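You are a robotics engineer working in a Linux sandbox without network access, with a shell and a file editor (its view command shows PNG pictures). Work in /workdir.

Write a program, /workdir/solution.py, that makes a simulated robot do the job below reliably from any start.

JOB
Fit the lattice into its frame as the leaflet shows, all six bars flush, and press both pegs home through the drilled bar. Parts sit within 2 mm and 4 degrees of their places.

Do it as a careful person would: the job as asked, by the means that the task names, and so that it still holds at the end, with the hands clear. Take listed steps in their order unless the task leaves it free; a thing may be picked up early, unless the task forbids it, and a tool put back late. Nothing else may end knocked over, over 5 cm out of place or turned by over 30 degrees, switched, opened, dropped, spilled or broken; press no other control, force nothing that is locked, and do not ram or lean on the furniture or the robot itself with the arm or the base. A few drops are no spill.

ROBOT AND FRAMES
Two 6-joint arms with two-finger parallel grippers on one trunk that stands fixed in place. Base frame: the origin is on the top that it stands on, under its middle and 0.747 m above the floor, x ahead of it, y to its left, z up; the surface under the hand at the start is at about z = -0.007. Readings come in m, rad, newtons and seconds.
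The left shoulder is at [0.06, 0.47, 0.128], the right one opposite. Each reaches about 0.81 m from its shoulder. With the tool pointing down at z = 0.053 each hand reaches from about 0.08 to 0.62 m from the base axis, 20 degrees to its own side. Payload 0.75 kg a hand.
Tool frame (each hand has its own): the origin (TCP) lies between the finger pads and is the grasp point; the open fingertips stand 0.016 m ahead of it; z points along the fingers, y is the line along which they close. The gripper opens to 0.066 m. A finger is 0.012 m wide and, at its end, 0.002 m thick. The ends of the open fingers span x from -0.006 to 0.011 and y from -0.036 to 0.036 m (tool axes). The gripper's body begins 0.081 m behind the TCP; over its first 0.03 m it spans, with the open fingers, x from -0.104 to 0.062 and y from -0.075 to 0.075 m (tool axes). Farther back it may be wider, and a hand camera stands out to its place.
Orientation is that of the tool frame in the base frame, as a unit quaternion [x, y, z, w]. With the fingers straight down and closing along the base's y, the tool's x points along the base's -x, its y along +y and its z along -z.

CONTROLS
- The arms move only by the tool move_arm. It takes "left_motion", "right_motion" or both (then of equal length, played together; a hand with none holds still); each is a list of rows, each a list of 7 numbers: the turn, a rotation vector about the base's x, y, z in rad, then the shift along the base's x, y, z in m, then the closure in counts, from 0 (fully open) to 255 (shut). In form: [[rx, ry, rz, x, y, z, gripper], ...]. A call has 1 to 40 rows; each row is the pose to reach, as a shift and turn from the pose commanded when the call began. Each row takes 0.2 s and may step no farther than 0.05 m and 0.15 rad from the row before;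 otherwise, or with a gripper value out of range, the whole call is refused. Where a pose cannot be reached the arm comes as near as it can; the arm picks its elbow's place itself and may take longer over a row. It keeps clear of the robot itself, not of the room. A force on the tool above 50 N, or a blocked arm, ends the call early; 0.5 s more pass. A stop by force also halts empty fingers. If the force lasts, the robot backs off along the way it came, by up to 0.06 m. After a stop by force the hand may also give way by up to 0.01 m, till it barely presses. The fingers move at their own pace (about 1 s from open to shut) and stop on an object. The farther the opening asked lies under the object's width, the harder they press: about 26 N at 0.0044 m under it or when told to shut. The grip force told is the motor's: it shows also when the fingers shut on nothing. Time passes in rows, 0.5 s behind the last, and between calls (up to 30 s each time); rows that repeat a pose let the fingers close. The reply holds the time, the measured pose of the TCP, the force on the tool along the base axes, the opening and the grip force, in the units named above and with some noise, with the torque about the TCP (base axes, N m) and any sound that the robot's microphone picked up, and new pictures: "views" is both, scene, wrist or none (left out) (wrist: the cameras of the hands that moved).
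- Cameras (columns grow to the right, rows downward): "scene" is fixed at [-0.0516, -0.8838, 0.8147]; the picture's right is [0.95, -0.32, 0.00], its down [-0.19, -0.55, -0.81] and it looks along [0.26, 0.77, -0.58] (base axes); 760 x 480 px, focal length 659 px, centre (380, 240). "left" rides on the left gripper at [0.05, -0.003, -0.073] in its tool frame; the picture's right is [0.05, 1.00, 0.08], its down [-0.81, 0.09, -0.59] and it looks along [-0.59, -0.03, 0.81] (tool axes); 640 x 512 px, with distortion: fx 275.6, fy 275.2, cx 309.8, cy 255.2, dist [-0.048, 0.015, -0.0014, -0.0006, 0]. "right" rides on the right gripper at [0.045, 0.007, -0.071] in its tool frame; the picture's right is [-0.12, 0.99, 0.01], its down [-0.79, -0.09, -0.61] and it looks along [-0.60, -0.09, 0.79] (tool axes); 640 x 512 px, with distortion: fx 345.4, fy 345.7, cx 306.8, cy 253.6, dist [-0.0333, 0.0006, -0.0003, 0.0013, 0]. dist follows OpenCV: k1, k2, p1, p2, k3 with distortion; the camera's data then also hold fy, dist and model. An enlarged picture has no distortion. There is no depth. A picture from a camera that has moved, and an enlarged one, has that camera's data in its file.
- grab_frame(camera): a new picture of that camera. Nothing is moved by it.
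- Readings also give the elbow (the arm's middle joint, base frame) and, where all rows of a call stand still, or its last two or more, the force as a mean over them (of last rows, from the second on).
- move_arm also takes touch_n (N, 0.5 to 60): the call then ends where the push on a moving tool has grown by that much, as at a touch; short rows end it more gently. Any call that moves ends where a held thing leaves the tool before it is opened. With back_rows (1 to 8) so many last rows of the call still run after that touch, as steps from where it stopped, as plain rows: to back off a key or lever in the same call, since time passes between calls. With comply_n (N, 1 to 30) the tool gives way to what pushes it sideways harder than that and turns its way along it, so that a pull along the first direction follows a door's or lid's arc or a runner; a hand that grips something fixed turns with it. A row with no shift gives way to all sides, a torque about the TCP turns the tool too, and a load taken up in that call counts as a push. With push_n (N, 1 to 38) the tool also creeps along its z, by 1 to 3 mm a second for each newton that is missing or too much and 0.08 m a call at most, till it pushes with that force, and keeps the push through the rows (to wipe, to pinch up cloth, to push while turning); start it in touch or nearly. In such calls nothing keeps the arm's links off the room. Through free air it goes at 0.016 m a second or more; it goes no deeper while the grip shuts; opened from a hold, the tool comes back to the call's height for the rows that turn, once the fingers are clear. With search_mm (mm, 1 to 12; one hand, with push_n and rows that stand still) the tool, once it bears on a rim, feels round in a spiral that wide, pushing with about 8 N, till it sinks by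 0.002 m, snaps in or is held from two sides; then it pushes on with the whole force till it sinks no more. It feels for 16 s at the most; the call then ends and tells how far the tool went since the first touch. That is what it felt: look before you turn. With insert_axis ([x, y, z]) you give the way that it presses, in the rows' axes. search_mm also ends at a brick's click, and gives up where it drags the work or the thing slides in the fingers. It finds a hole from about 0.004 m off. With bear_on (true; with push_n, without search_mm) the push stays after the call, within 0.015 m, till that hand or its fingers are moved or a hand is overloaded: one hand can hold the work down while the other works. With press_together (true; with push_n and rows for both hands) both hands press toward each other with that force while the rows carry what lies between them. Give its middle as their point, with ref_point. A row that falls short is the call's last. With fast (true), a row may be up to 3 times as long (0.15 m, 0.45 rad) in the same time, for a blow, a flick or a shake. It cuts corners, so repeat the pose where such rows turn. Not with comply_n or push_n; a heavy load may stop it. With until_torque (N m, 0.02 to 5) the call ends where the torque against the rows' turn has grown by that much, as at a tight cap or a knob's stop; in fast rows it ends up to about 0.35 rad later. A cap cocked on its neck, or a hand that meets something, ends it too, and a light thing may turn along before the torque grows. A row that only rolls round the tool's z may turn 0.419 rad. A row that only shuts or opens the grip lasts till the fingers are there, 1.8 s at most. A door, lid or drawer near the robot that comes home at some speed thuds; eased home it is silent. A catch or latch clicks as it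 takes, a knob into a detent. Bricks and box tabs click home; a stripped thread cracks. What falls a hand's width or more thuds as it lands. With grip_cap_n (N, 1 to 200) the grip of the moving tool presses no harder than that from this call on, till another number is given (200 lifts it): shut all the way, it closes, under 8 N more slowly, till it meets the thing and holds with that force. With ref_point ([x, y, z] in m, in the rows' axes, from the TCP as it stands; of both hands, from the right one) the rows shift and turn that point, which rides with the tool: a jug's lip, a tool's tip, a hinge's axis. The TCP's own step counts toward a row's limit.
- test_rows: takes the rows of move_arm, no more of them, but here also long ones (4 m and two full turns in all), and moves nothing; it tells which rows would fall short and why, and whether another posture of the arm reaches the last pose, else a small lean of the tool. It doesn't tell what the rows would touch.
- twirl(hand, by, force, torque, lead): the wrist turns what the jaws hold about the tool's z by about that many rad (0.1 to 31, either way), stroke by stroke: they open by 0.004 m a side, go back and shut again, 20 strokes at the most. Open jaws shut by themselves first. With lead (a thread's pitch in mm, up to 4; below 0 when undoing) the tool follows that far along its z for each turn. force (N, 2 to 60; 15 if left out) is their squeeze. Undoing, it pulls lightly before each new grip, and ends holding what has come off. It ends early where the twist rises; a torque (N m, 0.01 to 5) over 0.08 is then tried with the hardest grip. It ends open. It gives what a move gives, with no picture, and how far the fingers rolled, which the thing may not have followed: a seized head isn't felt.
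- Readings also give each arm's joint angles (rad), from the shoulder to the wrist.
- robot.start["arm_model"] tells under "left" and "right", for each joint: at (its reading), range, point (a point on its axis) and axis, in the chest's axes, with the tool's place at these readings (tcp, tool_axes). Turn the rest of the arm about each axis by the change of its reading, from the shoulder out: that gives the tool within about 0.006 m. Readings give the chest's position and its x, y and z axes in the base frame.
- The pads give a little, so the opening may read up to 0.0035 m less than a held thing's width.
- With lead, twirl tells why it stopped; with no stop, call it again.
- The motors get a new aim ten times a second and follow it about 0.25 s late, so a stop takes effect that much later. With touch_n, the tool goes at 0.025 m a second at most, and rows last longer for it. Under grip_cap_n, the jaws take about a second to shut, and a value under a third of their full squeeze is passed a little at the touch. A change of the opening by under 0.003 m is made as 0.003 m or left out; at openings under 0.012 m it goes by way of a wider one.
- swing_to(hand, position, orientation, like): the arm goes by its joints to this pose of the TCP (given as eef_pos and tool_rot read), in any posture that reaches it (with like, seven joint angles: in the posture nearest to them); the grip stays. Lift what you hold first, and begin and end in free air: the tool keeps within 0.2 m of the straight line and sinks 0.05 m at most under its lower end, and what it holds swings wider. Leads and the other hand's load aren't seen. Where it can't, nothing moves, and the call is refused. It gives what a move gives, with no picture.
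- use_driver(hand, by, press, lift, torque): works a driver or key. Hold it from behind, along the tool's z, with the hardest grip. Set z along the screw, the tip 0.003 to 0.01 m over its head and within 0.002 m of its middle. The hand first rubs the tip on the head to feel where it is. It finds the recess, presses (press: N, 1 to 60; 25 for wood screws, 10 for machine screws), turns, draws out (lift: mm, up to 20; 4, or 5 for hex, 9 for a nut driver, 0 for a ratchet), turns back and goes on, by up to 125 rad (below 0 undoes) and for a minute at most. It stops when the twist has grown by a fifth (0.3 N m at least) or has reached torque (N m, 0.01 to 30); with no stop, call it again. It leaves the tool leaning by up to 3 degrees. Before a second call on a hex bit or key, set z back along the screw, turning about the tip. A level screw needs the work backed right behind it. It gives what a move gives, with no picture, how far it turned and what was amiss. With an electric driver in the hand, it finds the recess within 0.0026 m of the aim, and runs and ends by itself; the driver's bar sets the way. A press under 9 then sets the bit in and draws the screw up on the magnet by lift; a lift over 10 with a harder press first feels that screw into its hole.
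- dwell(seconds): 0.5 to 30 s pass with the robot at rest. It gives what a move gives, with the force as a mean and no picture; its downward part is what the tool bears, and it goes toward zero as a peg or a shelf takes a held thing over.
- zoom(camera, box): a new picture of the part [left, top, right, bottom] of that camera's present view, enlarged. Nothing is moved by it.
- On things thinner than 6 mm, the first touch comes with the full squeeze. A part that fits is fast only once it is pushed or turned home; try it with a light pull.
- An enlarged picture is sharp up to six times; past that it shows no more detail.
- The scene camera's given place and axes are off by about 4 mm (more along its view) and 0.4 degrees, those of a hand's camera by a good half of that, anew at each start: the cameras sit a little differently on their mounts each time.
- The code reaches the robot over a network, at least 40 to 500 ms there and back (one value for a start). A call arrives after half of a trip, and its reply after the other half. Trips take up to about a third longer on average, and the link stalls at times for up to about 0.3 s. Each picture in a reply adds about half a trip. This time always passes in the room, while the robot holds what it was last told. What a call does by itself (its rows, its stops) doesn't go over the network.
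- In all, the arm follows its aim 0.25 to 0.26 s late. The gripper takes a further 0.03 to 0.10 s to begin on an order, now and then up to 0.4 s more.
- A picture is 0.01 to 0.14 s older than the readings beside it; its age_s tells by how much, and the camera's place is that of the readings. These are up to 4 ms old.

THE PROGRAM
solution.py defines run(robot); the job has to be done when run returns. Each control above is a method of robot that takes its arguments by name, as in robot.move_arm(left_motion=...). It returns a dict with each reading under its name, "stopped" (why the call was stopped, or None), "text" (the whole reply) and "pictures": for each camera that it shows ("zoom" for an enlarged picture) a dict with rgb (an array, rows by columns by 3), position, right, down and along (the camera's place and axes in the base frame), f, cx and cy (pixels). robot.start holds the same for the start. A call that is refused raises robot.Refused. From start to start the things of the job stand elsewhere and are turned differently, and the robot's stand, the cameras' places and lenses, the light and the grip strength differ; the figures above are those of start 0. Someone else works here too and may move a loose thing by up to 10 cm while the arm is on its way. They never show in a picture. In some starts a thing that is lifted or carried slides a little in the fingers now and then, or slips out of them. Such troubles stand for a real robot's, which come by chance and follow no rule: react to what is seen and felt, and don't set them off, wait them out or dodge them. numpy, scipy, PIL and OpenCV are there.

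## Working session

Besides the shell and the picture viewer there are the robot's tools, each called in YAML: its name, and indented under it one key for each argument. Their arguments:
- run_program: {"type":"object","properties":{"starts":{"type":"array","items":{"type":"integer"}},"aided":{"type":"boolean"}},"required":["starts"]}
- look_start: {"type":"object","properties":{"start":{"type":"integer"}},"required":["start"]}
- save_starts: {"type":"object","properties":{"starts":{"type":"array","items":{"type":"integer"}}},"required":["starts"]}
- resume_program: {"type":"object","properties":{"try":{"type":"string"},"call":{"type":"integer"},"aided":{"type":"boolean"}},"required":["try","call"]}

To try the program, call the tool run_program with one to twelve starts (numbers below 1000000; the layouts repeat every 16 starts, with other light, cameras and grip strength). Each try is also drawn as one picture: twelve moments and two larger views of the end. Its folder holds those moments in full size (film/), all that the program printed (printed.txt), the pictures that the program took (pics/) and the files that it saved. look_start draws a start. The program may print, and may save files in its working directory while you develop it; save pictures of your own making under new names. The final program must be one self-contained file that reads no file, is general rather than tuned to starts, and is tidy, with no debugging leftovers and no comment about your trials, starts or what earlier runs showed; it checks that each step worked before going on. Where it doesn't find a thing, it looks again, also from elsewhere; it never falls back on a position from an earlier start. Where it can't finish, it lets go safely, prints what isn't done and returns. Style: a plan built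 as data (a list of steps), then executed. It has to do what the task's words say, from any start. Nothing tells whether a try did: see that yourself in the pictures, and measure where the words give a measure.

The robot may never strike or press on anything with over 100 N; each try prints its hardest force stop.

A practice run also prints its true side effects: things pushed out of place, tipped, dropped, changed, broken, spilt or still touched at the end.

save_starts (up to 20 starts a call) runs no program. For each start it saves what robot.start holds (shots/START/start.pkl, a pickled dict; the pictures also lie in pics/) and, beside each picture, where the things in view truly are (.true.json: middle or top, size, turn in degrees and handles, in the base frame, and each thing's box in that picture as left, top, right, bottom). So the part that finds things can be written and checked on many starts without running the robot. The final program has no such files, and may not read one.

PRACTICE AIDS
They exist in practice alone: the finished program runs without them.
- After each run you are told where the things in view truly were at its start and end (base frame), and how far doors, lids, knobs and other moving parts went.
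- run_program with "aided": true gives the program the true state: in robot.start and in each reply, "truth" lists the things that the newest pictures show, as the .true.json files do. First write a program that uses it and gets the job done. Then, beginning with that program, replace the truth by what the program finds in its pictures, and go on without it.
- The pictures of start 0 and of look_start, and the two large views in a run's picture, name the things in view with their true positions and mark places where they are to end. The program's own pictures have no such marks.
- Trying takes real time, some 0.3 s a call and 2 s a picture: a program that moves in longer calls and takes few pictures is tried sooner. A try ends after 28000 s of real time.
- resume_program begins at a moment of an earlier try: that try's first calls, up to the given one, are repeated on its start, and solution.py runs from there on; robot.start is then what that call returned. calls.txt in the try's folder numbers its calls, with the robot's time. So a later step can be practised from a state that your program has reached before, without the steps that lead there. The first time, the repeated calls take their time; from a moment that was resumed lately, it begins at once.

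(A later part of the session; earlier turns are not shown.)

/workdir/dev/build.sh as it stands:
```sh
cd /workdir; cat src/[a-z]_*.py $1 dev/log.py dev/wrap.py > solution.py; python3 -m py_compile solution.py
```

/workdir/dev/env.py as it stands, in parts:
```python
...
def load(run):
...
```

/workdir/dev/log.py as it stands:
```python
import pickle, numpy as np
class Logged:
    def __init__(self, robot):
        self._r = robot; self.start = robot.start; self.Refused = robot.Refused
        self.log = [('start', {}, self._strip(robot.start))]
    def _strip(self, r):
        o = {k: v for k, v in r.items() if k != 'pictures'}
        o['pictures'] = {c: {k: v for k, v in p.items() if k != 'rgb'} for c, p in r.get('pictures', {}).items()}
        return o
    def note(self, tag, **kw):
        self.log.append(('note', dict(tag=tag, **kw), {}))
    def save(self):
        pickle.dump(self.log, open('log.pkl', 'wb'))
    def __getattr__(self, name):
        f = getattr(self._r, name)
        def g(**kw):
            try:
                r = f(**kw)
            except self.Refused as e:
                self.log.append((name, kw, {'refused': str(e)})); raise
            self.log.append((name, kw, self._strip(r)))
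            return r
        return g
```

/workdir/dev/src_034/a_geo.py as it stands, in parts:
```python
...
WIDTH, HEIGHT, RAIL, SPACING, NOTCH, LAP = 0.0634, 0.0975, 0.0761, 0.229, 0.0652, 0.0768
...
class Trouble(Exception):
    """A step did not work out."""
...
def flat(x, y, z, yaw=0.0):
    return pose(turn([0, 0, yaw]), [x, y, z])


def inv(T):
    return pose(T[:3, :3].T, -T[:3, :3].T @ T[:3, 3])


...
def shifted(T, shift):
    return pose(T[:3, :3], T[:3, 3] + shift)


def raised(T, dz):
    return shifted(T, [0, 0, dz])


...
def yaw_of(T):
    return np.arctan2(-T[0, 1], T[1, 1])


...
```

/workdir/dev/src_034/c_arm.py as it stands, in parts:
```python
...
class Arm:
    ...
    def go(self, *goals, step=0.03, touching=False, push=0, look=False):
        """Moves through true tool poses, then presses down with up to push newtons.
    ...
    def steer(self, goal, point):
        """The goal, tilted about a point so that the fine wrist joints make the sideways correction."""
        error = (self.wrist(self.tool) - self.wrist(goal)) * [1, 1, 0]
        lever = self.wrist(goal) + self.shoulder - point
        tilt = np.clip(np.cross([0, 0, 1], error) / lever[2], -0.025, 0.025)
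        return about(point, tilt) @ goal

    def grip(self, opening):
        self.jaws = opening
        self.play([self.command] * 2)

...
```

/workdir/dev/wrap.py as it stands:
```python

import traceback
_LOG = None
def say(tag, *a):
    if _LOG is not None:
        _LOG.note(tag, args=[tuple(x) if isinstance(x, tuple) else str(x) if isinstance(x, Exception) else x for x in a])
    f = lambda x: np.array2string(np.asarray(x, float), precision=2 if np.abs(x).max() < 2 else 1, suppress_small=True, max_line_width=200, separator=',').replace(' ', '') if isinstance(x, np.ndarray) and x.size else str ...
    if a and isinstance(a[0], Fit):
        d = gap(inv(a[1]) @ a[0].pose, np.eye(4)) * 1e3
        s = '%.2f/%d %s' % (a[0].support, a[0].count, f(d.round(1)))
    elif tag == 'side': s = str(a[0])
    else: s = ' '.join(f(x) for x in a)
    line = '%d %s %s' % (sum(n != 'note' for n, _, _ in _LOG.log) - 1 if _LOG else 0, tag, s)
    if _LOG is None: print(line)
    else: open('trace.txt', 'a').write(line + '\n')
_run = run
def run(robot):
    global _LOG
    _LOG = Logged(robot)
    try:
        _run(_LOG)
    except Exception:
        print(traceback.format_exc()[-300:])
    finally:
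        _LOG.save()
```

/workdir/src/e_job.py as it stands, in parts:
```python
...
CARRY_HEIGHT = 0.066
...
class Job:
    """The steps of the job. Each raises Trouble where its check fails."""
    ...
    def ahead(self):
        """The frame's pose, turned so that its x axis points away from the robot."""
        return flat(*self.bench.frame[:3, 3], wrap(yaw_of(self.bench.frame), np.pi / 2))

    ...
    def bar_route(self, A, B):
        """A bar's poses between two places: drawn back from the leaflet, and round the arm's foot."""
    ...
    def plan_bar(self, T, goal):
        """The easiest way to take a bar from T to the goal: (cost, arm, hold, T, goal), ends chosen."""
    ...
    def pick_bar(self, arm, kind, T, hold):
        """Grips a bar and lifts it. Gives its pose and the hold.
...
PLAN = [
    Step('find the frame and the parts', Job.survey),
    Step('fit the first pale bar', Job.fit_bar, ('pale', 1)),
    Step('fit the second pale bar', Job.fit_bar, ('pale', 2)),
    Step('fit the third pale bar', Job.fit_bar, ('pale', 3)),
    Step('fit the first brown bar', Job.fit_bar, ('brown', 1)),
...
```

run_program:
  starts: [25,75,76,77,78,79]
  aided: true

```text
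start 25: the program ran to its end; ended at 865 s after 271 calls; force stops 0; side effects: none; picture: runs/035_start25/film.png
truly, at the start (base frame, m): lattice frame middle [0.301, 0.058, 0.005], turned -76.0 degrees; pale lattice bar middle [0.281, 0.204, 0.005], turned 10.0 degrees; pale lattice bar middle [0.372, -0.266, 0.005], turned -166.0 degrees; pale lattice bar middle [0.246, 0.307, 0.005], turned 7.0 degrees; brown lattice bar middle [0.257, -0.132, 0.005], turned 22.0 degrees; drilled lattice bar middle [0.326, 0.27, 0.005], turned -163.0 degrees; brown lattice bar middle [0.319, -0.189, 0.005], turned -162.0 degrees; dark peg middle [0.336, 0.433, 0.02], turned 35.0 degrees; dark peg middle [0.371, 0.45, 0.02], turned 148.0 degrees; lattice leaflet middle [0.554, 0.067, 0.124], turned -74.0 degrees; brass spacer middle [0.434, -0.349, 0.005], turned -40.0 degrees; brass spacer middle [0.3, -0.386, 0.005], turned -48.0 degrees; peg block middle [0.353, 0.442, 0.003], turned 26.0 degrees
truly, at the end (base frame, m): lattice frame middle [0.296, 0.055, 0.005], turned -75.0 degrees; pale lattice bar middle [0.309, 0.004, 0.005], turned 15.0 degrees; pale lattice bar middle [0.296, 0.055, 0.005], turned -165.0 degrees; pale lattice bar middle [0.283, 0.106, 0.005], turned 15.0 degrees; brown lattice bar middle [0.347, 0.068, 0.005], turned 105.0 degrees; drilled lattice bar middle [0.296, 0.055, 0.005], turned 105.0 degrees; brown lattice bar middle [0.245, 0.042, 0.005], turned -75.0 degrees; dark peg middle [0.269, 0.158, 0.012], turned 12.0 degrees; brass spacer middle [0.3, -0.386, 0.005], turned -48.0 degrees; peg block middle [0.352, 0.441, 0.003], turned 25.0 degrees; short rail blank middle [0.29, -0.546, 0.005], turned -73.0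 degrees; brass spacer middle [0.434, -0.349, 0.005], turned -40.0 degrees; red wedge middle [0.119, 0.683, 0.02], turned -83.0 degrees; guide bar middle [0.532, -0.495, 0.001], turned -89.0 degrees; bush block middle [0.468, -0.75, 0.004], turned 12.0 degrees; dowel block middle [-0.03, 0.688, 0.004], turned 1.0 degrees
Trying to fit the first pale bar: TEST DROP pale 10/21
Trying to fit the first pale bar: the left arm stopped: stopped in row 4 (left hand): the held thing left the tool; the commanded pose is now the measured one
Trying to fit the third pale bar: no loose pale bar is seen
All steps are done.

start 75: the program ran to its end; ended at 611 s after 248 calls; force stops 0; side effects: none; picture: runs/035_start75/film.png
truly, at the start (base frame, m): lattice frame middle [0.255, 0.029, 0.007], turned -74.0 degrees; pale lattice bar middle [0.26, 0.197, 0.007], turned 13.0 degrees; pale lattice bar middle [0.388, -0.239, 0.007], turned -177.0 degrees; pale lattice bar middle [0.278, -0.211, 0.007], turned -172.0 degrees; brown lattice bar middle [0.205, -0.149, 0.007], turned 12.0 degrees; drilled lattice bar middle [0.194, 0.253, 0.007], turned -169.0 degrees; brown lattice bar middle [0.288, 0.35, 0.007], turned -163.0 degrees; dark peg middle [0.073, 0.309, 0.022], turned 164.0 degrees; dark peg middle [0.113, 0.3, 0.022], turned -143.0 degrees; lattice leaflet middle [0.558, 0.076, 0.135], turned -85.0 degrees; brass spacer middle [0.403, -0.292, 0.006], turned -114.0 degrees; peg block middle [0.093, 0.304, 0.005], turned -13.0 degrees
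truly, at the end (base frame, m): lattice frame middle [0.25, 0.03, 0.007], turned -75.0 degrees; pale lattice bar middle [0.236, 0.084, 0.007], turned 15.0 degrees; pale lattice bar middle [0.265, -0.023, 0.007], turned -165.0 degrees; pale lattice bar middle [0.251, 0.03, 0.007], turned -165.0 degrees; brown lattice bar middle [0.197, 0.016, 0.007], turned 105.0 degrees; drilled lattice bar middle [0.251, 0.03, 0.007], turned 105.0 degrees; brown lattice bar middle [0.304, 0.045, 0.007], turned 105.0 degrees; dark peg middle [0.22, 0.138, 0.014], turned -173.0 degrees; dark peg middle [0.28, -0.078, 0.014], turned -139.0 degrees; short rail blank middle [0.25, -0.514, 0.007], turned -67.0 degrees; brass spacer middle [0.237, -0.354, 0.006], turned -29.0 degrees; brass spacer middle [0.403, -0.292, 0.006], turned -114.0 degrees; peg block middle [0.093, 0.306, 0.005], turned -13.0 degrees; guide bar middle [0.483, -0.508, 0.003], turned -97.0 degrees; red wedge middle [0.175, 0.705, 0.022], turned -29.0 degrees; drill jig leaflet middle [0.644, -0.513, 0.135], turned -82.0 degrees
Trying to fit the first pale bar: TEST DROP pale 1/11
Trying to fit the second brown bar: the right arm stopped: stopped in row 1 (right hand): the held thing left the tool; the commanded pose is now the measured one
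All steps are done.

start 76: the program ran to its end; ended at 674 s after 256 calls; force stops 0; side effects: none; picture: runs/035_start76/film.png
truly, at the start (base frame, m): lattice frame middle [0.251, 0.0, 0.004], turned 93.0 degrees; pale lattice bar middle [0.507, -0.277, 0.004], turned -164.0 degrees; pale lattice bar middle [0.33, -0.194, 0.004], turned 7.0 degrees; pale lattice bar middle [0.177, 0.267, 0.004], turned 7.0 degrees; brown lattice bar middle [0.278, 0.153, 0.004], turned 178.0 degrees; drilled lattice bar middle [0.261, 0.228, 0.004], turned -164.0 degrees; brown lattice bar middle [0.354, -0.235, 0.004], turned 13.0 degrees; dark peg middle [0.235, 0.354, 0.019], turned -133.0 degrees; dark peg middle [0.273, 0.341, 0.019], turned 44.0 degrees; lattice leaflet middle [0.559, 0.053, 0.135], turned -81.0 degrees; peg block middle [0.254, 0.348, 0.002], turned -19.0 degrees; brass spacer middle [0.388, -0.416, 0.003], turned -89.0 degrees; brass spacer middle [0.295, -0.45, 0.003], turned -79.0 degrees
truly, at the end (base frame, m): lattice frame middle [0.249, 0.0, 0.004], turned 94.0 degrees; pale lattice bar middle [0.25, 0.0, 0.004], turned -176.0 degrees; pale lattice bar middle [0.246, 0.055, 0.004], turned 4.0 degrees; pale lattice bar middle [0.254, -0.054, 0.004], turned -176.0 degrees; brown lattice bar middle [0.305, 0.004, 0.004], turned 94.0 degrees; drilled lattice bar middle [0.249, 0.001, 0.004], turned 94.0 degrees; brown lattice bar middle [0.195, -0.004, 0.004], turned 94.0 degrees; dark peg middle [0.257, -0.11, 0.011], turned 179.0 degrees; dark peg middle [0.241, 0.111, 0.011], turned 10.0 degrees; brass spacer middle [0.295, -0.45, 0.003], turned -79.0 degrees; peg block middle [0.253, 0.351, 0.002], turned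 -22.0 degrees; brass spacer middle [0.388, -0.416, 0.003], turned -89.0 degrees; red wedge middle [0.216, 0.634, 0.021], turned -54.0 degrees; short rail blank middle [0.285, -0.64, 0.004], turned -85.0 degrees; guide bar middle [0.492, -0.572, -0.001], turned -73.0 degrees; trial dowel middle [-0.002, 0.604, 0.021], turned -78.0 degrees
Trying to fit the first pale bar: the pale bar is not where it was
Trying to fit the first pale bar: TEST DROP pale 8/26
Trying to fit the first pale bar: the toppled pale bar is not where it was
All steps are done.

start 77: the program ran to its end; ended at 537 s after 211 calls; force stops 0; side effects: none; picture: runs/035_start77/film.png
truly, at the start (base frame, m): lattice frame middle [0.344, -0.08, 0.003], turned -98.0 degrees; pale lattice bar middle [0.353, 0.131, 0.003], turned 178.0 degrees; pale lattice bar middle [0.378, -0.255, 0.003], turned 178.0 degrees; pale lattice bar middle [0.372, 0.167, 0.003], turned -2.0 degrees; brown lattice bar middle [0.342, 0.079, 0.003], turned -5.0 degrees; drilled lattice bar middle [0.28, -0.391, 0.003], turned 167.0 degrees; brown lattice bar middle [0.227, -0.31, 0.003], turned 3.0 degrees; dark peg middle [0.302, 0.256, 0.018], turned 55.0 degrees; dark peg middle [0.336, 0.233, 0.018], turned 121.0 degrees; peg block middle [0.319, 0.244, 0.001], turned -33.0 degrees; brass spacer middle [0.279, -0.438, 0.002], turned -56.0 degrees; brass spacer middle [0.363, -0.46, 0.002], turned -145.0 degrees; lattice leaflet middle [0.633, -0.138, 0.132], turned -96.0 degrees
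truly, at the end (base frame, m): lattice frame middle [0.339, -0.075, 0.003], turned -99.0 degrees; pale lattice bar middle [0.339, -0.075, 0.003], turned 171.0 degrees; pale lattice bar middle [0.33, -0.129, 0.003], turned 171.0 degrees; pale lattice bar middle [0.347, -0.021, 0.003], turned -9.0 degrees; brown lattice bar middle [0.285, -0.066, 0.003], turned -99.0 degrees; drilled lattice bar middle [0.339, -0.075, 0.003], turned -99.0 degrees; brown lattice bar middle [0.392, -0.084, 0.003], turned 81.0 degrees; dark peg middle [0.356, 0.034, 0.01], turned 46.0 degrees; brass spacer middle [0.279, -0.438, 0.002], turned -56.0 degrees; trial dowel middle [0.302, 0.541, 0.019], turned -107.0 degrees; trial dowel middle [0.267, 0.551, 0.019], turned -107.0 degrees; brass spacer middle [0.363, -0.46, 0.002], turned -145.0 degrees; trial dowel middle [0.312, 0.576, 0.019], turned -107.0 degrees; dowel block middle [0.272, 0.569, 0.002], turned -17.0 degrees; red wedge middle [0.399, 0.541, 0.021], turned -47.0 degrees; peg block middle [0.318, 0.246, 0.001], turned -34.0 degrees
Trying to fit the second brown bar: TEST DROP brown 5/40
All steps are done.

start 78: the program ran to its end; ended at 670 s after 228 calls; force stops 0; side effects: none; picture: runs/035_start78/film.png
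truly, at the start (base frame, m): lattice frame middle [0.205, 0.001, 0.007], turned 6.0 degrees; pale lattice bar middle [0.309, 0.179, 0.007], turned 1.0 degrees; pale lattice bar middle [0.328, 0.239, 0.007], turned 11.0 degrees; pale lattice bar middle [0.291, -0.293, 0.007], turned -162.0 degrees; brown lattice bar middle [0.282, 0.305, 0.007], turned 12.0 degrees; drilled lattice bar middle [0.341, -0.153, 0.007], turned 7.0 degrees; brown lattice bar middle [0.204, -0.218, 0.007], turned 14.0 degrees; dark peg middle [0.268, 0.381, 0.023], turned 40.0 degrees; dark peg middle [0.31, 0.378, 0.023], turned 102.0 degrees; peg block middle [0.289, 0.38, 0.005], turned -4.0 degrees; lattice leaflet middle [0.588, 0.036, 0.127], turned -85.0 degrees; brass spacer middle [0.274, -0.348, 0.007], turned -93.0 degrees; brass spacer middle [0.336, -0.345, 0.007], turned -74.0 degrees
truly, at the end (base frame, m): lattice frame middle [0.205, -0.002, 0.007], turned 8.0 degrees; pale lattice bar middle [0.206, -0.002, 0.007], turned -82.0 degrees; pale lattice bar middle [0.262, 0.006, 0.007], turned -82.0 degrees; pale lattice bar middle [0.149, -0.009, 0.007], turned -82.0 degrees; brown lattice bar middle [0.198, 0.054, 0.007], turned 8.0 degrees; drilled lattice bar middle [0.205, -0.002, 0.007], turned 8.0 degrees; brown lattice bar middle [0.213, -0.058, 0.007], turned 8.0 degrees; dark peg middle [0.318, 0.014, 0.015], turned 41.0 degrees; dark peg middle [0.092, -0.016, 0.015], turned -6.0 degrees; brass spacer middle [0.274, -0.348, 0.007], turned -93.0 degrees; brass spacer middle [0.336, -0.345, 0.007], turned -74.0 degrees; short rail blank middle [0.293, -0.586, 0.006], turned -90.0 degrees; guide bar middle [0.489, -0.556, 0.002], turned -95.0 degrees; drill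 jig leaflet middle [0.648, -0.542, 0.127], turned -85.0 degrees; bush block middle [0.387, -0.793, 0.006], turned 5.0 degrees
Trying to fit the third pale bar: TEST DROP pale 12/40
All steps are done.

start 79: the program ran to its end; ended at 528 s after 206 calls; force stops 0; side effects: none; picture: runs/035_start79/film.png
truly, at the start (base frame, m): lattice frame middle [0.221, 0.021, 0.003], turned 95.0 degrees; pale lattice bar middle [0.275, 0.185, 0.003], turned 1.0 degrees; pale lattice bar middle [0.229, 0.23, 0.003], turned 11.0 degrees; pale lattice bar middle [0.435, 0.408, 0.003], turned 171.0 degrees; brown lattice bar middle [0.337, -0.298, 0.003], turned -6.0 degrees; drilled lattice bar middle [0.311, -0.151, 0.003], turned 172.0 degrees; brown lattice bar middle [0.303, -0.23, 0.003], turned 9.0 degrees; dark peg middle [0.352, 0.307, 0.02], turned -40.0 degrees; dark peg middle [0.384, 0.334, 0.02], turned 57.0 degrees; peg block middle [0.368, 0.321, 0.002], turned 40.0 degrees; lattice leaflet middle [0.557, 0.042, 0.117], turned -85.0 degrees; brass spacer middle [0.304, -0.373, 0.004], turned -48.0 degrees; brass spacer middle [0.251, -0.39, 0.004], turned -113.0 degrees
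truly, at the end (base frame, m): lattice frame middle [0.22, 0.021, 0.003], turned 94.0 degrees; pale lattice bar middle [0.223, -0.035, 0.003], turned 4.0 degrees; pale lattice bar middle [0.22, 0.021, 0.003], turned 4.0 degrees; pale lattice bar middle [0.216, 0.078, 0.003], turned -176.0 degrees; brown lattice bar middle [0.163, 0.017, 0.003], turned 94.0 degrees; drilled lattice bar middle [0.22, 0.021, 0.003], turned -86.0 degrees; brown lattice bar middle [0.276, 0.025, 0.003], turned 94.0 degrees; dark peg middle [0.227, -0.093, 0.011], turned -116.0 degrees; dark peg middle [0.212, 0.136, 0.011], turned 92.0 degrees; brass spacer middle [0.251, -0.39, 0.004], turned -113.0 degrees; brass spacer middle [0.304, -0.373, 0.004], turned -48.0 degrees; peg block middle [0.367, 0.321, 0.002], turned 40.0 degrees; short rail blank middle [0.208, -0.634, 0.002], turned -57.0 degrees; red wedge middle [0.209, 0.682, 0.021], turned -131.0 degrees; guide bar middle [0.451, -0.574, 0.0], turned -88.0 degrees; drill jig leaflet middle [0.607, -0.546, 0.117], turned -85.0 degrees
Trying to fit the second pale bar: the left arm stopped: stopped in row 4 (left hand): the held thing left the tool; the commanded pose is now the measured one
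All steps are done.
```

```bash
cd /workdir && for s in 25 75 76 77 78 79; do echo "== $s"; grep -E -A1 '^[0-9]+ room' runs/035_start$s/trace.txt | grep -v '^--' | paste - - | cut -c1-110; grep TROUBLE runs/035_start$s/trace.txt | cut -c1-100; done
```

```text
== 25
23 room [46.5,60.9]	25 grasp [-0.2,0.5,-0.5,-1.1,-3.8,-0.4]
59 room [28.2,29.3]	61 grasp [-0.14,-0.13,1.25,-0.01,1.67,-1.43]
93 room [25.6,32.5]	95 grasp [-1.1,-0.9,-0.3,1.,-3.4,1.5]
109 room [88.5,74.]	111 grasp [-1.1,-0.5,0.2,-4.,2.3,-4.3]
138 room [24.1,36.]	140 grasp [-0.3,-0.3,0.3,-4.5,-6.,-4.9]
156 room [55.7,56.]	158 grasp [1.1,1.9,1.3,-2.4,-3.,4.6]
172 room [131.9,117.4]	174 grasp [-0.7,-0.7,0.2,2.8,-0.8,-1.2]
189 room [85.,99.6]	191 grasp [-0.2,-0.9,-0.7,1.6,-0.3,3.6]
29 TROUBLE TEST DROP pale 10/21
63 TROUBLE the left arm stopped: stopped in row 4 (left hand): the held thing left the tool; the com
122 TROUBLE no loose pale bar is seen
== 75
23 room [32.7,48.]	25 grasp [-0.31,-1.31,-0.14,-1.41,1.78,1.09]
47 room [16.6,31.9]	49 grasp [0.2,1.5,-0.9,2.1,1.1,-0.1]
66 room [15.4,30.6]	68 grasp [0.1,0.2,0.9,-2.3,-1.9,1.7]
83 room [123.9,108.7]	85 grasp [-1.,1.6,-0.8,4.6,-4.3,7.5]
101 room [60.3,75.5]	103 grasp [-0.,-0.5,-0.4,-0.6,-7.3,0.]
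119 room [40.8,25.5]	121 grasp [0.6,0.6,0.5,4.4,2.2,-5.5]
142 room [34.7,11.2]	144 grasp [0.78,1.54,0.9,-1.59,-1.68,-1.24]
169 room [55.9,49.7]	171 grasp [0.8,-0.6,0.2,-2.4,0.1,0.9]
29 TROUBLE TEST DROP pale 1/11
124 TROUBLE the right arm stopped: stopped in row 1 (right hand): the held thing left the tool; the 
== 76
40 room [67.9,82.9]	42 grasp [-1.8,-0.1,-0.4,-1.5,3.1,5.2]
82 room [42.,29.7]	84 grasp [0.,-0.4,-0.1,-2.2,0.7,-5.]
106 room [33.8,48.9]	108 grasp [-0.5,0.4,0.,-1.5,-4.8,2.2]
123 room [75.3,60.1]	125 grasp [0.4,-0.7,-0.1,-1.7,-3.9,-3.4]
139 room [29.8,44.9]	141 grasp [1.,0.9,-0.9,-2.7,0.,-1.8]
158 room [133.7,118.7]	160 grasp [-0.4,-0.4,-0.8,-5.3,2.5,-4.]
175 room [96.8,95.1]	177 grasp [-0.4,0.2,-0.5,0.,-0.5,4.4]
23 TROUBLE the pale bar is not where it was
46 TROUBLE TEST DROP pale 8/26
64 TROUBLE the toppled pale bar is not where it was
== 77
23 room [21.3,23.]	25 grasp [0.3,0.9,-0.5,2.,3.3,0.7]
38 room [36.9,51.9]	40 grasp [-0.4,-0.9,0.2,4.7,1.7,-1.6]
54 room [32.1,44.5]	56 grasp [1.4,0.3,-0.3,-1.8,-5.1,-3.9]
71 room [28.3,43.4]	73 grasp [1.3,-0.2,0.1,-8.3,3.4,2.7]
90 room [45.3,59.8]	92 grasp [0.8,-0.1,-0.6,-2.,-2.9,2.8]
114 room [80.9,94.3]	116 grasp [-0.4,0.4,0.1,1.4,-4.2,4.4]
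132 room [205.3,190.3]	134 grasp [0.8,-0.2,0.3,0.3,-8.5,-5.5]
96 TROUBLE TEST DROP brown 5/40
== 78
23 room [40.2,55.6]	25 grasp [-0.8,0.1,0.6,1.5,-2.1,-1.3]
39 room [37.9,53.6]	41 grasp [0.03,0.67,-0.78,-1.57,-0.35,-1.27]
57 room [95.,79.3]	59 grasp [0.7,-0.4,0.8,-2.2,-1.2,-1.1]
81 room [69.4,93.3]	83 grasp [-1.3,0.3,-1.3,-4.7,2.3,9.4]
106 room [69.5,54.4]	108 grasp [0.5,1.7,0.8,1.8,4.4,7.]
123 room [50.1,42.]	125 grasp [-0.4,-1.4,0.4,3.7,-0.7,-0.2]
141 room [51.7,36.]	143 grasp [1.1,-0.5,-0.,0.7,-5.6,-0.3]
63 TROUBLE TEST DROP pale 12/40
== 79
23 room [45.5,57.4]	25 grasp [-0.8,1.,0.8,-0.7,-3.2,2.4]
38 room [27.1,42.6]	40 grasp [0.1,-1.3,-1.4,4.9,0.7,1.]
60 room [23.6,39.]	62 grasp [-1.4,0.6,-1.2,-0.9,0.2,4.1]
76 room [28.8,44.5]	78 grasp [-0.5,-0.7,0.5,-0.,-4.2,-1.8]
92 room [44.,59.2]	94 grasp [-1.2,0.4,0.,-0.7,-4.3,0.9]
110 room [142.3,126.6]	112 grasp [0.1,0.9,-0.9,-2.9,1.9,-3.9]
128 room [54.4,39.1]	130 grasp [-0.3,-0.6,-1.4,-0.8,1.3,-7.2]
42 TROUBLE the left arm stopped: stopped in row 4 (left hand): the held thing left the tool; the com
```

```bash
cd /workdir && cat > dev/drop3.py <<'EOF'

# practice only: lays the first bar close beside the frame, to exercise the pick from a narrow gap
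_fetch = Job.fetch_bar
def _tight(self, kind, T, goal):
    if hasattr(self, 'rng'):
        return _fetch(self, kind, T, goal)
    self.rng = np.random.default_rng(int(abs(self.arms[0].bias[0]) * 1e8))
    g = 0.002 + 0.006 * self.rng.random()
    spot = self.ahead() @ flat(-0.01, self.bench.side * (0.5 + WIDTH / 2) + g, 0)
    cost, arm, hold, T, spot = self.plan_bar(T, spot)
    self.pick_bar(arm, kind, T, hold)
    hold = self.load.hold
    away = spot @ flat(0, 0, 0)
    here = arm.tool @ inv(hold)
    arm.go(flat(*here[:2, 3], spot[2, 3] + CARRY_HEIGHT, yaw_of(here)) @ hold, step=0.01, touching=True)
    side = self.ahead()[:3, 1]
    far = shifted(spot, side * 0.012)
    arm.go(*[S @ hold for S in self.bar_route(far, here)[-2::-1]], step=0.02)
    for z in (0.035, 0.02, 0.013):
        arm.go(arm.steer(raised(far, z) @ hold, far[:3, 3]), step=0.005)
    arm.go(far @ hold, step=0.003, push=2)
    arm.grip(0.021)
    arm.go(raised(far, 0.012) @ hold, step=0.003)
    arm.grip(0)
    arm.go(raised(spot, 0.013) @ hold, step=0.002, touching=True)
    arm.grip(0.018)
    arm.go(raised(arm.tool, 0.05), step=0.004, touching=True)
    raise Trouble('TEST TIGHT %.1f' % (g * 1e3))
Job.fetch_bar = _tight
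del PLAN[4:]
EOF
sh dev/build.sh dev/drop3.py
```

```text
(no output)
```

run_program:
  starts: [25,75,76,77,78,2]
  aided: true

```text
start 25: the program ran to its end; ended at 321 s after 94 calls; force stops 0; side effects: none; picture: runs/036_start25/film.png
truly, at the start (base frame, m): lattice frame middle [0.301, 0.058, 0.005], turned -76.0 degrees; pale lattice bar middle [0.281, 0.204, 0.005], turned 10.0 degrees; pale lattice bar middle [0.372, -0.266, 0.005], turned -166.0 degrees; pale lattice bar middle [0.246, 0.307, 0.005], turned 7.0 degrees; brown lattice bar middle [0.257, -0.132, 0.005], turned 22.0 degrees; drilled lattice bar middle [0.326, 0.27, 0.005], turned -163.0 degrees; brown lattice bar middle [0.319, -0.189, 0.005], turned -162.0 degrees; dark peg middle [0.336, 0.433, 0.02], turned 35.0 degrees; dark peg middle [0.371, 0.45, 0.02], turned 148.0 degrees; lattice leaflet middle [0.554, 0.067, 0.124], turned -74.0 degrees; brass spacer middle [0.434, -0.349, 0.005], turned -40.0 degrees; brass spacer middle [0.3, -0.386, 0.005], turned -48.0 degrees; peg block middle [0.353, 0.442, 0.003], turned 26.0 degrees
truly, at the end (base frame, m): lattice frame middle [0.3, 0.059, 0.005], turned -77.0 degrees; pale lattice bar middle [0.301, 0.059, 0.005], turned 13.0 degrees; pale lattice bar middle [0.312, 0.008, 0.005], turned -167.0 degrees; pale lattice bar middle [0.288, 0.11, 0.005], turned 13.0 degrees; brown lattice bar middle [0.257, -0.132, 0.005], turned 22.0 degrees; drilled lattice bar middle [0.326, 0.27, 0.005], turned -163.0 degrees; brown lattice bar middle [0.319, -0.189, 0.005], turned -162.0 degrees; dark peg middle [0.336, 0.433, 0.02], turned 35.0 degrees; brass spacer middle [0.3, -0.386, 0.005], turned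 -48.0 degrees; peg block middle [0.353, 0.442, 0.003], turned 26.0 degrees; short rail blank middle [0.29, -0.546, 0.005], turned -73.0 degrees; brass spacer middle [0.434, -0.349, 0.005], turned -40.0 degrees; red wedge middle [0.119, 0.683, 0.02], turned -83.0 degrees; guide bar middle [0.532, -0.495, 0.001], turned -89.0 degrees; bush block middle [0.468, -0.75, 0.004], turned 12.0 degrees; dowel block middle [-0.03, 0.688, 0.004], turned 1.0 degrees
Trying to fit the first pale bar: the left arm stopped: stopped in row 4 (left hand): the held thing left the tool; the commanded pose is now the measured one
All steps are done.

start 75: the program ran to its end; ended at 294 s after 106 calls; force stops 0; side effects: none; picture: runs/036_start75/film.png
truly, at the start (base frame, m): lattice frame middle [0.255, 0.029, 0.007], turned -74.0 degrees; pale lattice bar middle [0.26, 0.197, 0.007], turned 13.0 degrees; pale lattice bar middle [0.388, -0.239, 0.007], turned -177.0 degrees; pale lattice bar middle [0.278, -0.211, 0.007], turned -172.0 degrees; brown lattice bar middle [0.205, -0.149, 0.007], turned 12.0 degrees; drilled lattice bar middle [0.194, 0.253, 0.007], turned -169.0 degrees; brown lattice bar middle [0.288, 0.35, 0.007], turned -163.0 degrees; dark peg middle [0.073, 0.309, 0.022], turned 164.0 degrees; dark peg middle [0.113, 0.3, 0.022], turned -143.0 degrees; lattice leaflet middle [0.558, 0.076, 0.135], turned -85.0 degrees; brass spacer middle [0.403, -0.292, 0.006], turned -114.0 degrees; peg block middle [0.093, 0.304, 0.005], turned -13.0 degrees
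truly, at the end (base frame, m): lattice frame middle [0.258, 0.023, 0.007], turned -74.0 degrees; pale lattice bar middle [0.242, 0.076, 0.007], turned 16.0 degrees; pale lattice bar middle [0.274, -0.03, 0.007], turned -164.0 degrees; pale lattice bar middle [0.258, 0.023, 0.007], turned -164.0 degrees; brown lattice bar middle [0.205, -0.149, 0.007], turned 12.0 degrees; drilled lattice bar middle [0.194, 0.253, 0.007], turned -169.0 degrees; brown lattice bar middle [0.288, 0.35, 0.007], turned -163.0 degrees; dark peg middle [0.073, 0.309, 0.022], turned 164.0 degrees; dark peg middle [0.113, 0.3, 0.022], turned -143.0 degrees; short rail blank middle [0.25, -0.514, 0.007], turned -67.0 degrees; brass spacer middle [0.237, -0.354, 0.006], turned -29.0 degrees; brass spacer middle [0.403, -0.292, 0.006], turned -114.0 degrees; peg block middle [0.093, 0.304, 0.005], turned -13.0 degrees; guide bar middle [0.483, -0.508, 0.003], turned -97.0 degrees; red wedge middle [0.175, 0.705, 0.022], turned -29.0 degrees; drill jig leaflet middle [0.644, -0.513, 0.135], turned -82.0 degrees
Trying to fit the first pale bar: TEST TIGHT 2.1
All steps are done.

start 76: the program ran to its end; ended at 399 s after 132 calls; force stops 0; side effects: none; picture: runs/036_start76/film.png
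truly, at the start (base frame, m): lattice frame middle [0.251, 0.0, 0.004], turned 93.0 degrees; pale lattice bar middle [0.507, -0.277, 0.004], turned -164.0 degrees; pale lattice bar middle [0.33, -0.194, 0.004], turned 7.0 degrees; pale lattice bar middle [0.177, 0.267, 0.004], turned 7.0 degrees; brown lattice bar middle [0.278, 0.153, 0.004], turned 178.0 degrees; drilled lattice bar middle [0.261, 0.228, 0.004], turned -164.0 degrees; brown lattice bar middle [0.354, -0.235, 0.004], turned 13.0 degrees; dark peg middle [0.235, 0.354, 0.019], turned -133.0 degrees; dark peg middle [0.273, 0.341, 0.019], turned 44.0 degrees; lattice leaflet middle [0.559, 0.053, 0.135], turned -81.0 degrees; peg block middle [0.254, 0.348, 0.002], turned -19.0 degrees; brass spacer middle [0.388, -0.416, 0.003], turned -89.0 degrees; brass spacer middle [0.295, -0.45, 0.003], turned -79.0 degrees
truly, at the end (base frame, m): lattice frame middle [0.252, -0.001, 0.004], turned 93.0 degrees; pale lattice bar middle [0.507, -0.277, 0.004], turned -164.0 degrees; pale lattice bar middle [0.33, -0.194, 0.004], turned 7.0 degrees; pale lattice bar middle [0.232, 0.128, 0.004], turned 3.0 degrees; brown lattice bar middle [0.278, 0.169, 0.0], turned 178.0 degrees; drilled lattice bar middle [0.261, 0.228, 0.004], turned -164.0 degrees; brown lattice bar middle [0.354, -0.235, 0.004], turned 13.0 degrees; dark peg middle [0.235, 0.354, 0.019], turned -133.0 degrees; dark peg middle [0.273, 0.341, 0.019], turned 44.0 degrees; brass spacer middle [0.295, -0.45, 0.003], turned -79.0 degrees; peg block middle [0.254, 0.348, 0.002], turned -19.0 degrees; brass spacer middle [0.388, -0.416, 0.003], turned -89.0 degrees; red wedge middle [0.216, 0.634, 0.021], turned -54.0 degrees; short rail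 blank middle [0.285, -0.64, 0.004], turned -85.0 degrees; guide bar middle [0.492, -0.572, -0.001], turned -73.0 degrees; trial dowel middle [-0.002, 0.604, 0.021], turned -78.0 degrees
Trying to fit the first pale bar: TEST TIGHT 3.6
Trying to fit the first pale bar: the hand does not get to the pale bar
Trying to fit the first pale bar: the hand does not get to the pale bar
Trying to fit the first pale bar: the hand does not get to the pale bar
Trying to fit the first pale bar: the hand does not get to the pale bar
Not done: fit the first pale bar; fit the second pale bar; fit the third pale bar

start 77: the program ran to its end; ended at 302 s after 107 calls; force stops 0; side effects: none; picture: runs/036_start77/film.png
truly, at the start (base frame, m): lattice frame middle [0.344, -0.08, 0.003], turned -98.0 degrees; pale lattice bar middle [0.353, 0.131, 0.003], turned 178.0 degrees; pale lattice bar middle [0.378, -0.255, 0.003], turned 178.0 degrees; pale lattice bar middle [0.372, 0.167, 0.003], turned -2.0 degrees; brown lattice bar middle [0.342, 0.079, 0.003], turned -5.0 degrees; drilled lattice bar middle [0.28, -0.391, 0.003], turned 167.0 degrees; brown lattice bar middle [0.227, -0.31, 0.003], turned 3.0 degrees; dark peg middle [0.302, 0.256, 0.018], turned 55.0 degrees; dark peg middle [0.336, 0.233, 0.018], turned 121.0 degrees; peg block middle [0.319, 0.244, 0.001], turned -33.0 degrees; brass spacer middle [0.279, -0.438, 0.002], turned -56.0 degrees; brass spacer middle [0.363, -0.46, 0.002], turned -145.0 degrees; lattice leaflet middle [0.633, -0.138, 0.132], turned -96.0 degrees
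truly, at the end (base frame, m): lattice frame middle [0.343, -0.084, 0.003], turned -98.0 degrees; pale lattice bar middle [0.35, -0.031, 0.003], turned 172.0 degrees; pale lattice bar middle [0.336, -0.138, 0.003], turned 172.0 degrees; pale lattice bar middle [0.342, -0.085, 0.003], turned -8.0 degrees; brown lattice bar middle [0.344, 0.098, 0.003], turned -10.0 degrees; drilled lattice bar middle [0.28, -0.391, 0.003], turned 167.0 degrees; brown lattice bar middle [0.227, -0.31, 0.003], turned 3.0 degrees; brass spacer middle [0.279, -0.438, 0.002], turned -56.0 degrees; trial dowel middle [0.302, 0.541, 0.019], turned -107.0 degrees; trial dowel middle [0.267, 0.551, 0.019], turned -107.0 degrees; brass spacer middle [0.363, -0.46, 0.002], turned -145.0 degrees; trial dowel middle [0.312, 0.576, 0.019], turned -107.0 degrees; dowel block middle [0.272, 0.569, 0.002], turned -17.0 degrees; red wedge middle [0.399, 0.541, 0.021], turned -47.0 degrees; peg block middle [0.319, 0.244, 0.001], turned -33.0 degrees; short rail blank middle [0.154, -0.646, 0.002], turned -91.0 degrees
Trying to fit the first pale bar: TEST TIGHT 5.4
All steps are done.

start 78: the program ran to its end; ended at 308 s after 89 calls; force stops 0; side effects: none; picture: runs/036_start78/film.png
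truly, at the start (base frame, m): lattice frame middle [0.205, 0.001, 0.007], turned 6.0 degrees; pale lattice bar middle [0.309, 0.179, 0.007], turned 1.0 degrees; pale lattice bar middle [0.328, 0.239, 0.007], turned 11.0 degrees; pale lattice bar middle [0.291, -0.293, 0.007], turned -162.0 degrees; brown lattice bar middle [0.282, 0.305, 0.007], turned 12.0 degrees; drilled lattice bar middle [0.341, -0.153, 0.007], turned 7.0 degrees; brown lattice bar middle [0.204, -0.218, 0.007], turned 14.0 degrees; dark peg middle [0.268, 0.381, 0.023], turned 40.0 degrees; dark peg middle [0.31, 0.378, 0.023], turned 102.0 degrees; peg block middle [0.289, 0.38, 0.005], turned -4.0 degrees; lattice leaflet middle [0.588, 0.036, 0.127], turned -85.0 degrees; brass spacer middle [0.274, -0.348, 0.007], turned -93.0 degrees; brass spacer middle [0.336, -0.345, 0.007], turned -74.0 degrees
truly, at the end (base frame, m): lattice frame middle [0.203, -0.002, 0.007], turned 6.0 degrees; pale lattice bar middle [0.203, -0.002, 0.007], turned -84.0 degrees; pale lattice bar middle [0.26, 0.004, 0.007], turned -84.0 degrees; pale lattice bar middle [0.147, -0.009, 0.007], turned -84.0 degrees; brown lattice bar middle [0.282, 0.305, 0.007], turned 12.0 degrees; drilled lattice bar middle [0.341, -0.153, 0.007], turned 7.0 degrees; brown lattice bar middle [0.204, -0.218, 0.007], turned 14.0 degrees; brass spacer middle [0.274, -0.348, 0.007], turned -93.0 degrees; brass spacer middle [0.336, -0.345, 0.007], turned -74.0 degrees; short rail blank middle [0.293, -0.586, 0.006], turned -90.0 degrees; guide bar middle [0.489, -0.556, 0.002], turned -95.0 degrees; drill jig leaflet middle [0.648, -0.542, 0.127], turned -85.0 degrees; bush block middle [0.387, -0.793, 0.006], turned 5.0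 degrees
Trying to fit the first pale bar: the pale bar is not where it was
All steps are done.

start 2: the program ran to its end; ended at 342 s after 123 calls; force stops 0; side effects: none; picture: runs/036_start2/film.png
truly, at the start (base frame, m): lattice frame middle [0.251, 0.013, 0.008], turned -72.0 degrees; pale lattice bar middle [0.22, 0.18, 0.008], turned 18.0 degrees; pale lattice bar middle [0.412, -0.248, 0.008], turned -175.0 degrees; pale lattice bar middle [0.31, -0.179, 0.008], turned 9.0 degrees; brown lattice bar middle [0.203, 0.233, 0.008], turned 22.0 degrees; drilled lattice bar middle [0.301, -0.131, 0.008], turned 14.0 degrees; brown lattice bar middle [0.065, 0.272, 0.008], turned -176.0 degrees; dark peg middle [0.206, 0.359, 0.024], turned -152.0 degrees; dark peg middle [0.246, 0.363, 0.024], turned -109.0 degrees; lattice leaflet middle [0.552, 0.051, 0.136], turned -77.0 degrees; peg block middle [0.226, 0.361, 0.006], turned 6.0 degrees; brass spacer middle [0.297, -0.304, 0.007], turned -90.0 degrees; red wedge middle [0.116, 0.617, 0.023], turned -73.0 degrees; brass spacer middle [0.389, -0.32, 0.007], turned -124.0 degrees
truly, at the end (base frame, m): lattice frame middle [0.25, 0.011, 0.008], turned -72.0 degrees; pale lattice bar middle [0.234, 0.063, 0.008], turned 18.0 degrees; pale lattice bar middle [0.267, -0.041, 0.008], turned -162.0 degrees; pale lattice bar middle [0.251, 0.011, 0.008], turned 18.0 degrees; brown lattice bar middle [0.203, 0.233, 0.008], turned 22.0 degrees; drilled lattice bar middle [0.301, -0.131, 0.008], turned 14.0 degrees; brown lattice bar middle [0.065, 0.272, 0.008], turned -176.0 degrees; peg block middle [0.226, 0.361, 0.006], turned 6.0 degrees; brass spacer middle [0.297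, -0.304, 0.007], turned -90.0 degrees; short rail blank middle [0.263, -0.595, 0.008], turned -95.0 degrees; brass spacer middle [0.389, -0.32, 0.007], turned -124.0 degrees; red wedge middle [0.116, 0.617, 0.023], turned -73.0 degrees; guide bar middle [0.476, -0.517, 0.004], turned -78.0 degrees; drill jig leaflet middle [0.677, -0.487, 0.136], turned -76.0 degrees; bush block middle [0.455, -0.774, 0.006], turned 14.0 degrees
Trying to fit the first pale bar: TEST TIGHT 7.0
Trying to fit the first pale bar: the pale bar is not where it was
All steps are done.
```

```bash
cd /workdir && for s in 75 76 77 2; do echo "== $s"; grep -E '^[0-9]+ (room|grasp|TROUBLE)' runs/036_start$s/trace.txt | cut -c1-90 | head -22; done; grep -B6 -m1 'not where' runs/036_start2/trace.txt
```

```text
== 75
23 room [32.8,48.1]
25 grasp [-0.,-0.7,-0.9,2.7,-1.7,1.]
39 TROUBLE TEST TIGHT 2.1
57 room [5.7,21.]
59 grasp [0.2,-1.5,1.9,-5.5,-3.3,2.5]
73 room [15.4,30.7]
75 grasp [-0.2,-0.4,-0.4,1.9,-3.3,-0.4]
90 room [123.9,108.8]
92 grasp [-0.9,-1.1,-1.1,-0.1,1.2,-4.8]
== 76
23 room [50.3,65.3]
25 grasp [0.3,-0.4,1.6,3.1,-3.1,-2.8]
39 TROUBLE TEST TIGHT 3.6
57 room [2.1,17.3]
59 grasp [1.3,-0.8,14.8,-8.5,-7.4,-0.6]
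60 grasp [1.3,-0.8,14.8,-12.5,-7.7,1.5]
61 grasp [1.3,-0.8,14.9,-12.8,-5.6,-0.6]
61 TROUBLE the hand does not get to the pale bar
79 room [2.3,17.5]
81 grasp [0.7,-1.6,14.7,-10.8,-3.4,1.4]
82 grasp [0.8,-1.4,14.7,-12.4,-7.7,-0.4]
83 grasp [0.8,-1.5,14.6,-16.9,-3.9,-0.4]
83 TROUBLE the hand does not get to the pale bar
101 room [2.7,17.9]
103 grasp [1.4,-2.4,14.3,-16.5,-10.,-9.8]
104 grasp [1.3,-2.5,14.3,-18.,-14.3,-7.6]
105 grasp [1.3,-2.3,14.3,-16.,-14.1,-5.6]
105 TROUBLE the hand does not get to the pale bar
123 room [3.1,18.4]
125 grasp [0.7,-1.1,14.3,-12.7,-5.7,-1.9]
126 grasp [0.7,-1.,14.2,-20.3,-10.4,-1.6]
127 grasp [0.7,-0.9,14.2,-24.4,-10.7,-3.4]
== 77
23 room [21.1,24.9]
25 grasp [0.5,-0.6,0.3,4.3,2.3,1.]
39 TROUBLE TEST TIGHT 5.4
57 room [16.6,31.5]
59 grasp [0.7,0.7,-0.4,2.7,4.8,3.4]
72 room [6.9,22.]
74 grasp [-0.2,-0.6,1.4,-2.1,-3.4,-2.5]
90 room [32.2,39.2]
92 grasp [0.3,0.8,-0.4,0.3,-3.3,2.3]
== 2
23 room [41.2,39.2]
25 grasp [0.6,-0.7,1.1,-0.6,2.2,1.5]
39 TROUBLE TEST TIGHT 7.0
57 TROUBLE the pale bar is not where it was
75 room [40.2,41.]
77 grasp [0.,-0.3,-0.7,3.,-6.1,1.2]
91 room [47.5,32.5]
93 grasp [0.11,0.21,0.58,-1.57,0.75,0.94]
108 room [137.2,122.3]
110 grasp [0.7,0.6,0.6,-2.3,-3.1,-3.2]
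54 candidate block 1.21 [0.22,0.36,0.] [1.,1.]
54 candidate block 1.05 [0.45,-0.39,0.01] [0.48,0.7]
54 candidate block 1.06 [0.47,-0.5,0.01] [0.26,0.19]
54 plan pale left 0.27 0.0 [18.7,18.2]
56 bar 1.00/232 [0.3,-0.5,-0.4,0.1,0.3,0.2]
57 bar 0.32/66 [3.7,-2.5,-2.4,0.2,1.8,-9.7]
57 TROUBLE the pale bar is not where it was
```

```bash
cd /workdir && cp -r src dev/src_037 && python3 dev/final.py && grep -n -i -E 'truth|open\(|say|TEST|debug|pickle|start [0-9]' solution.py; md5sum solution.py
```

```text
1504 lines; long: []
1057:        """The tool's pose on the held part, from the arm's latest picture.
1396:        """Presses the latest peg with the shut fingertips, harder and harder, till it snaps home."""
de724fa1066459708244535f9d0efbdc  solution.py
```

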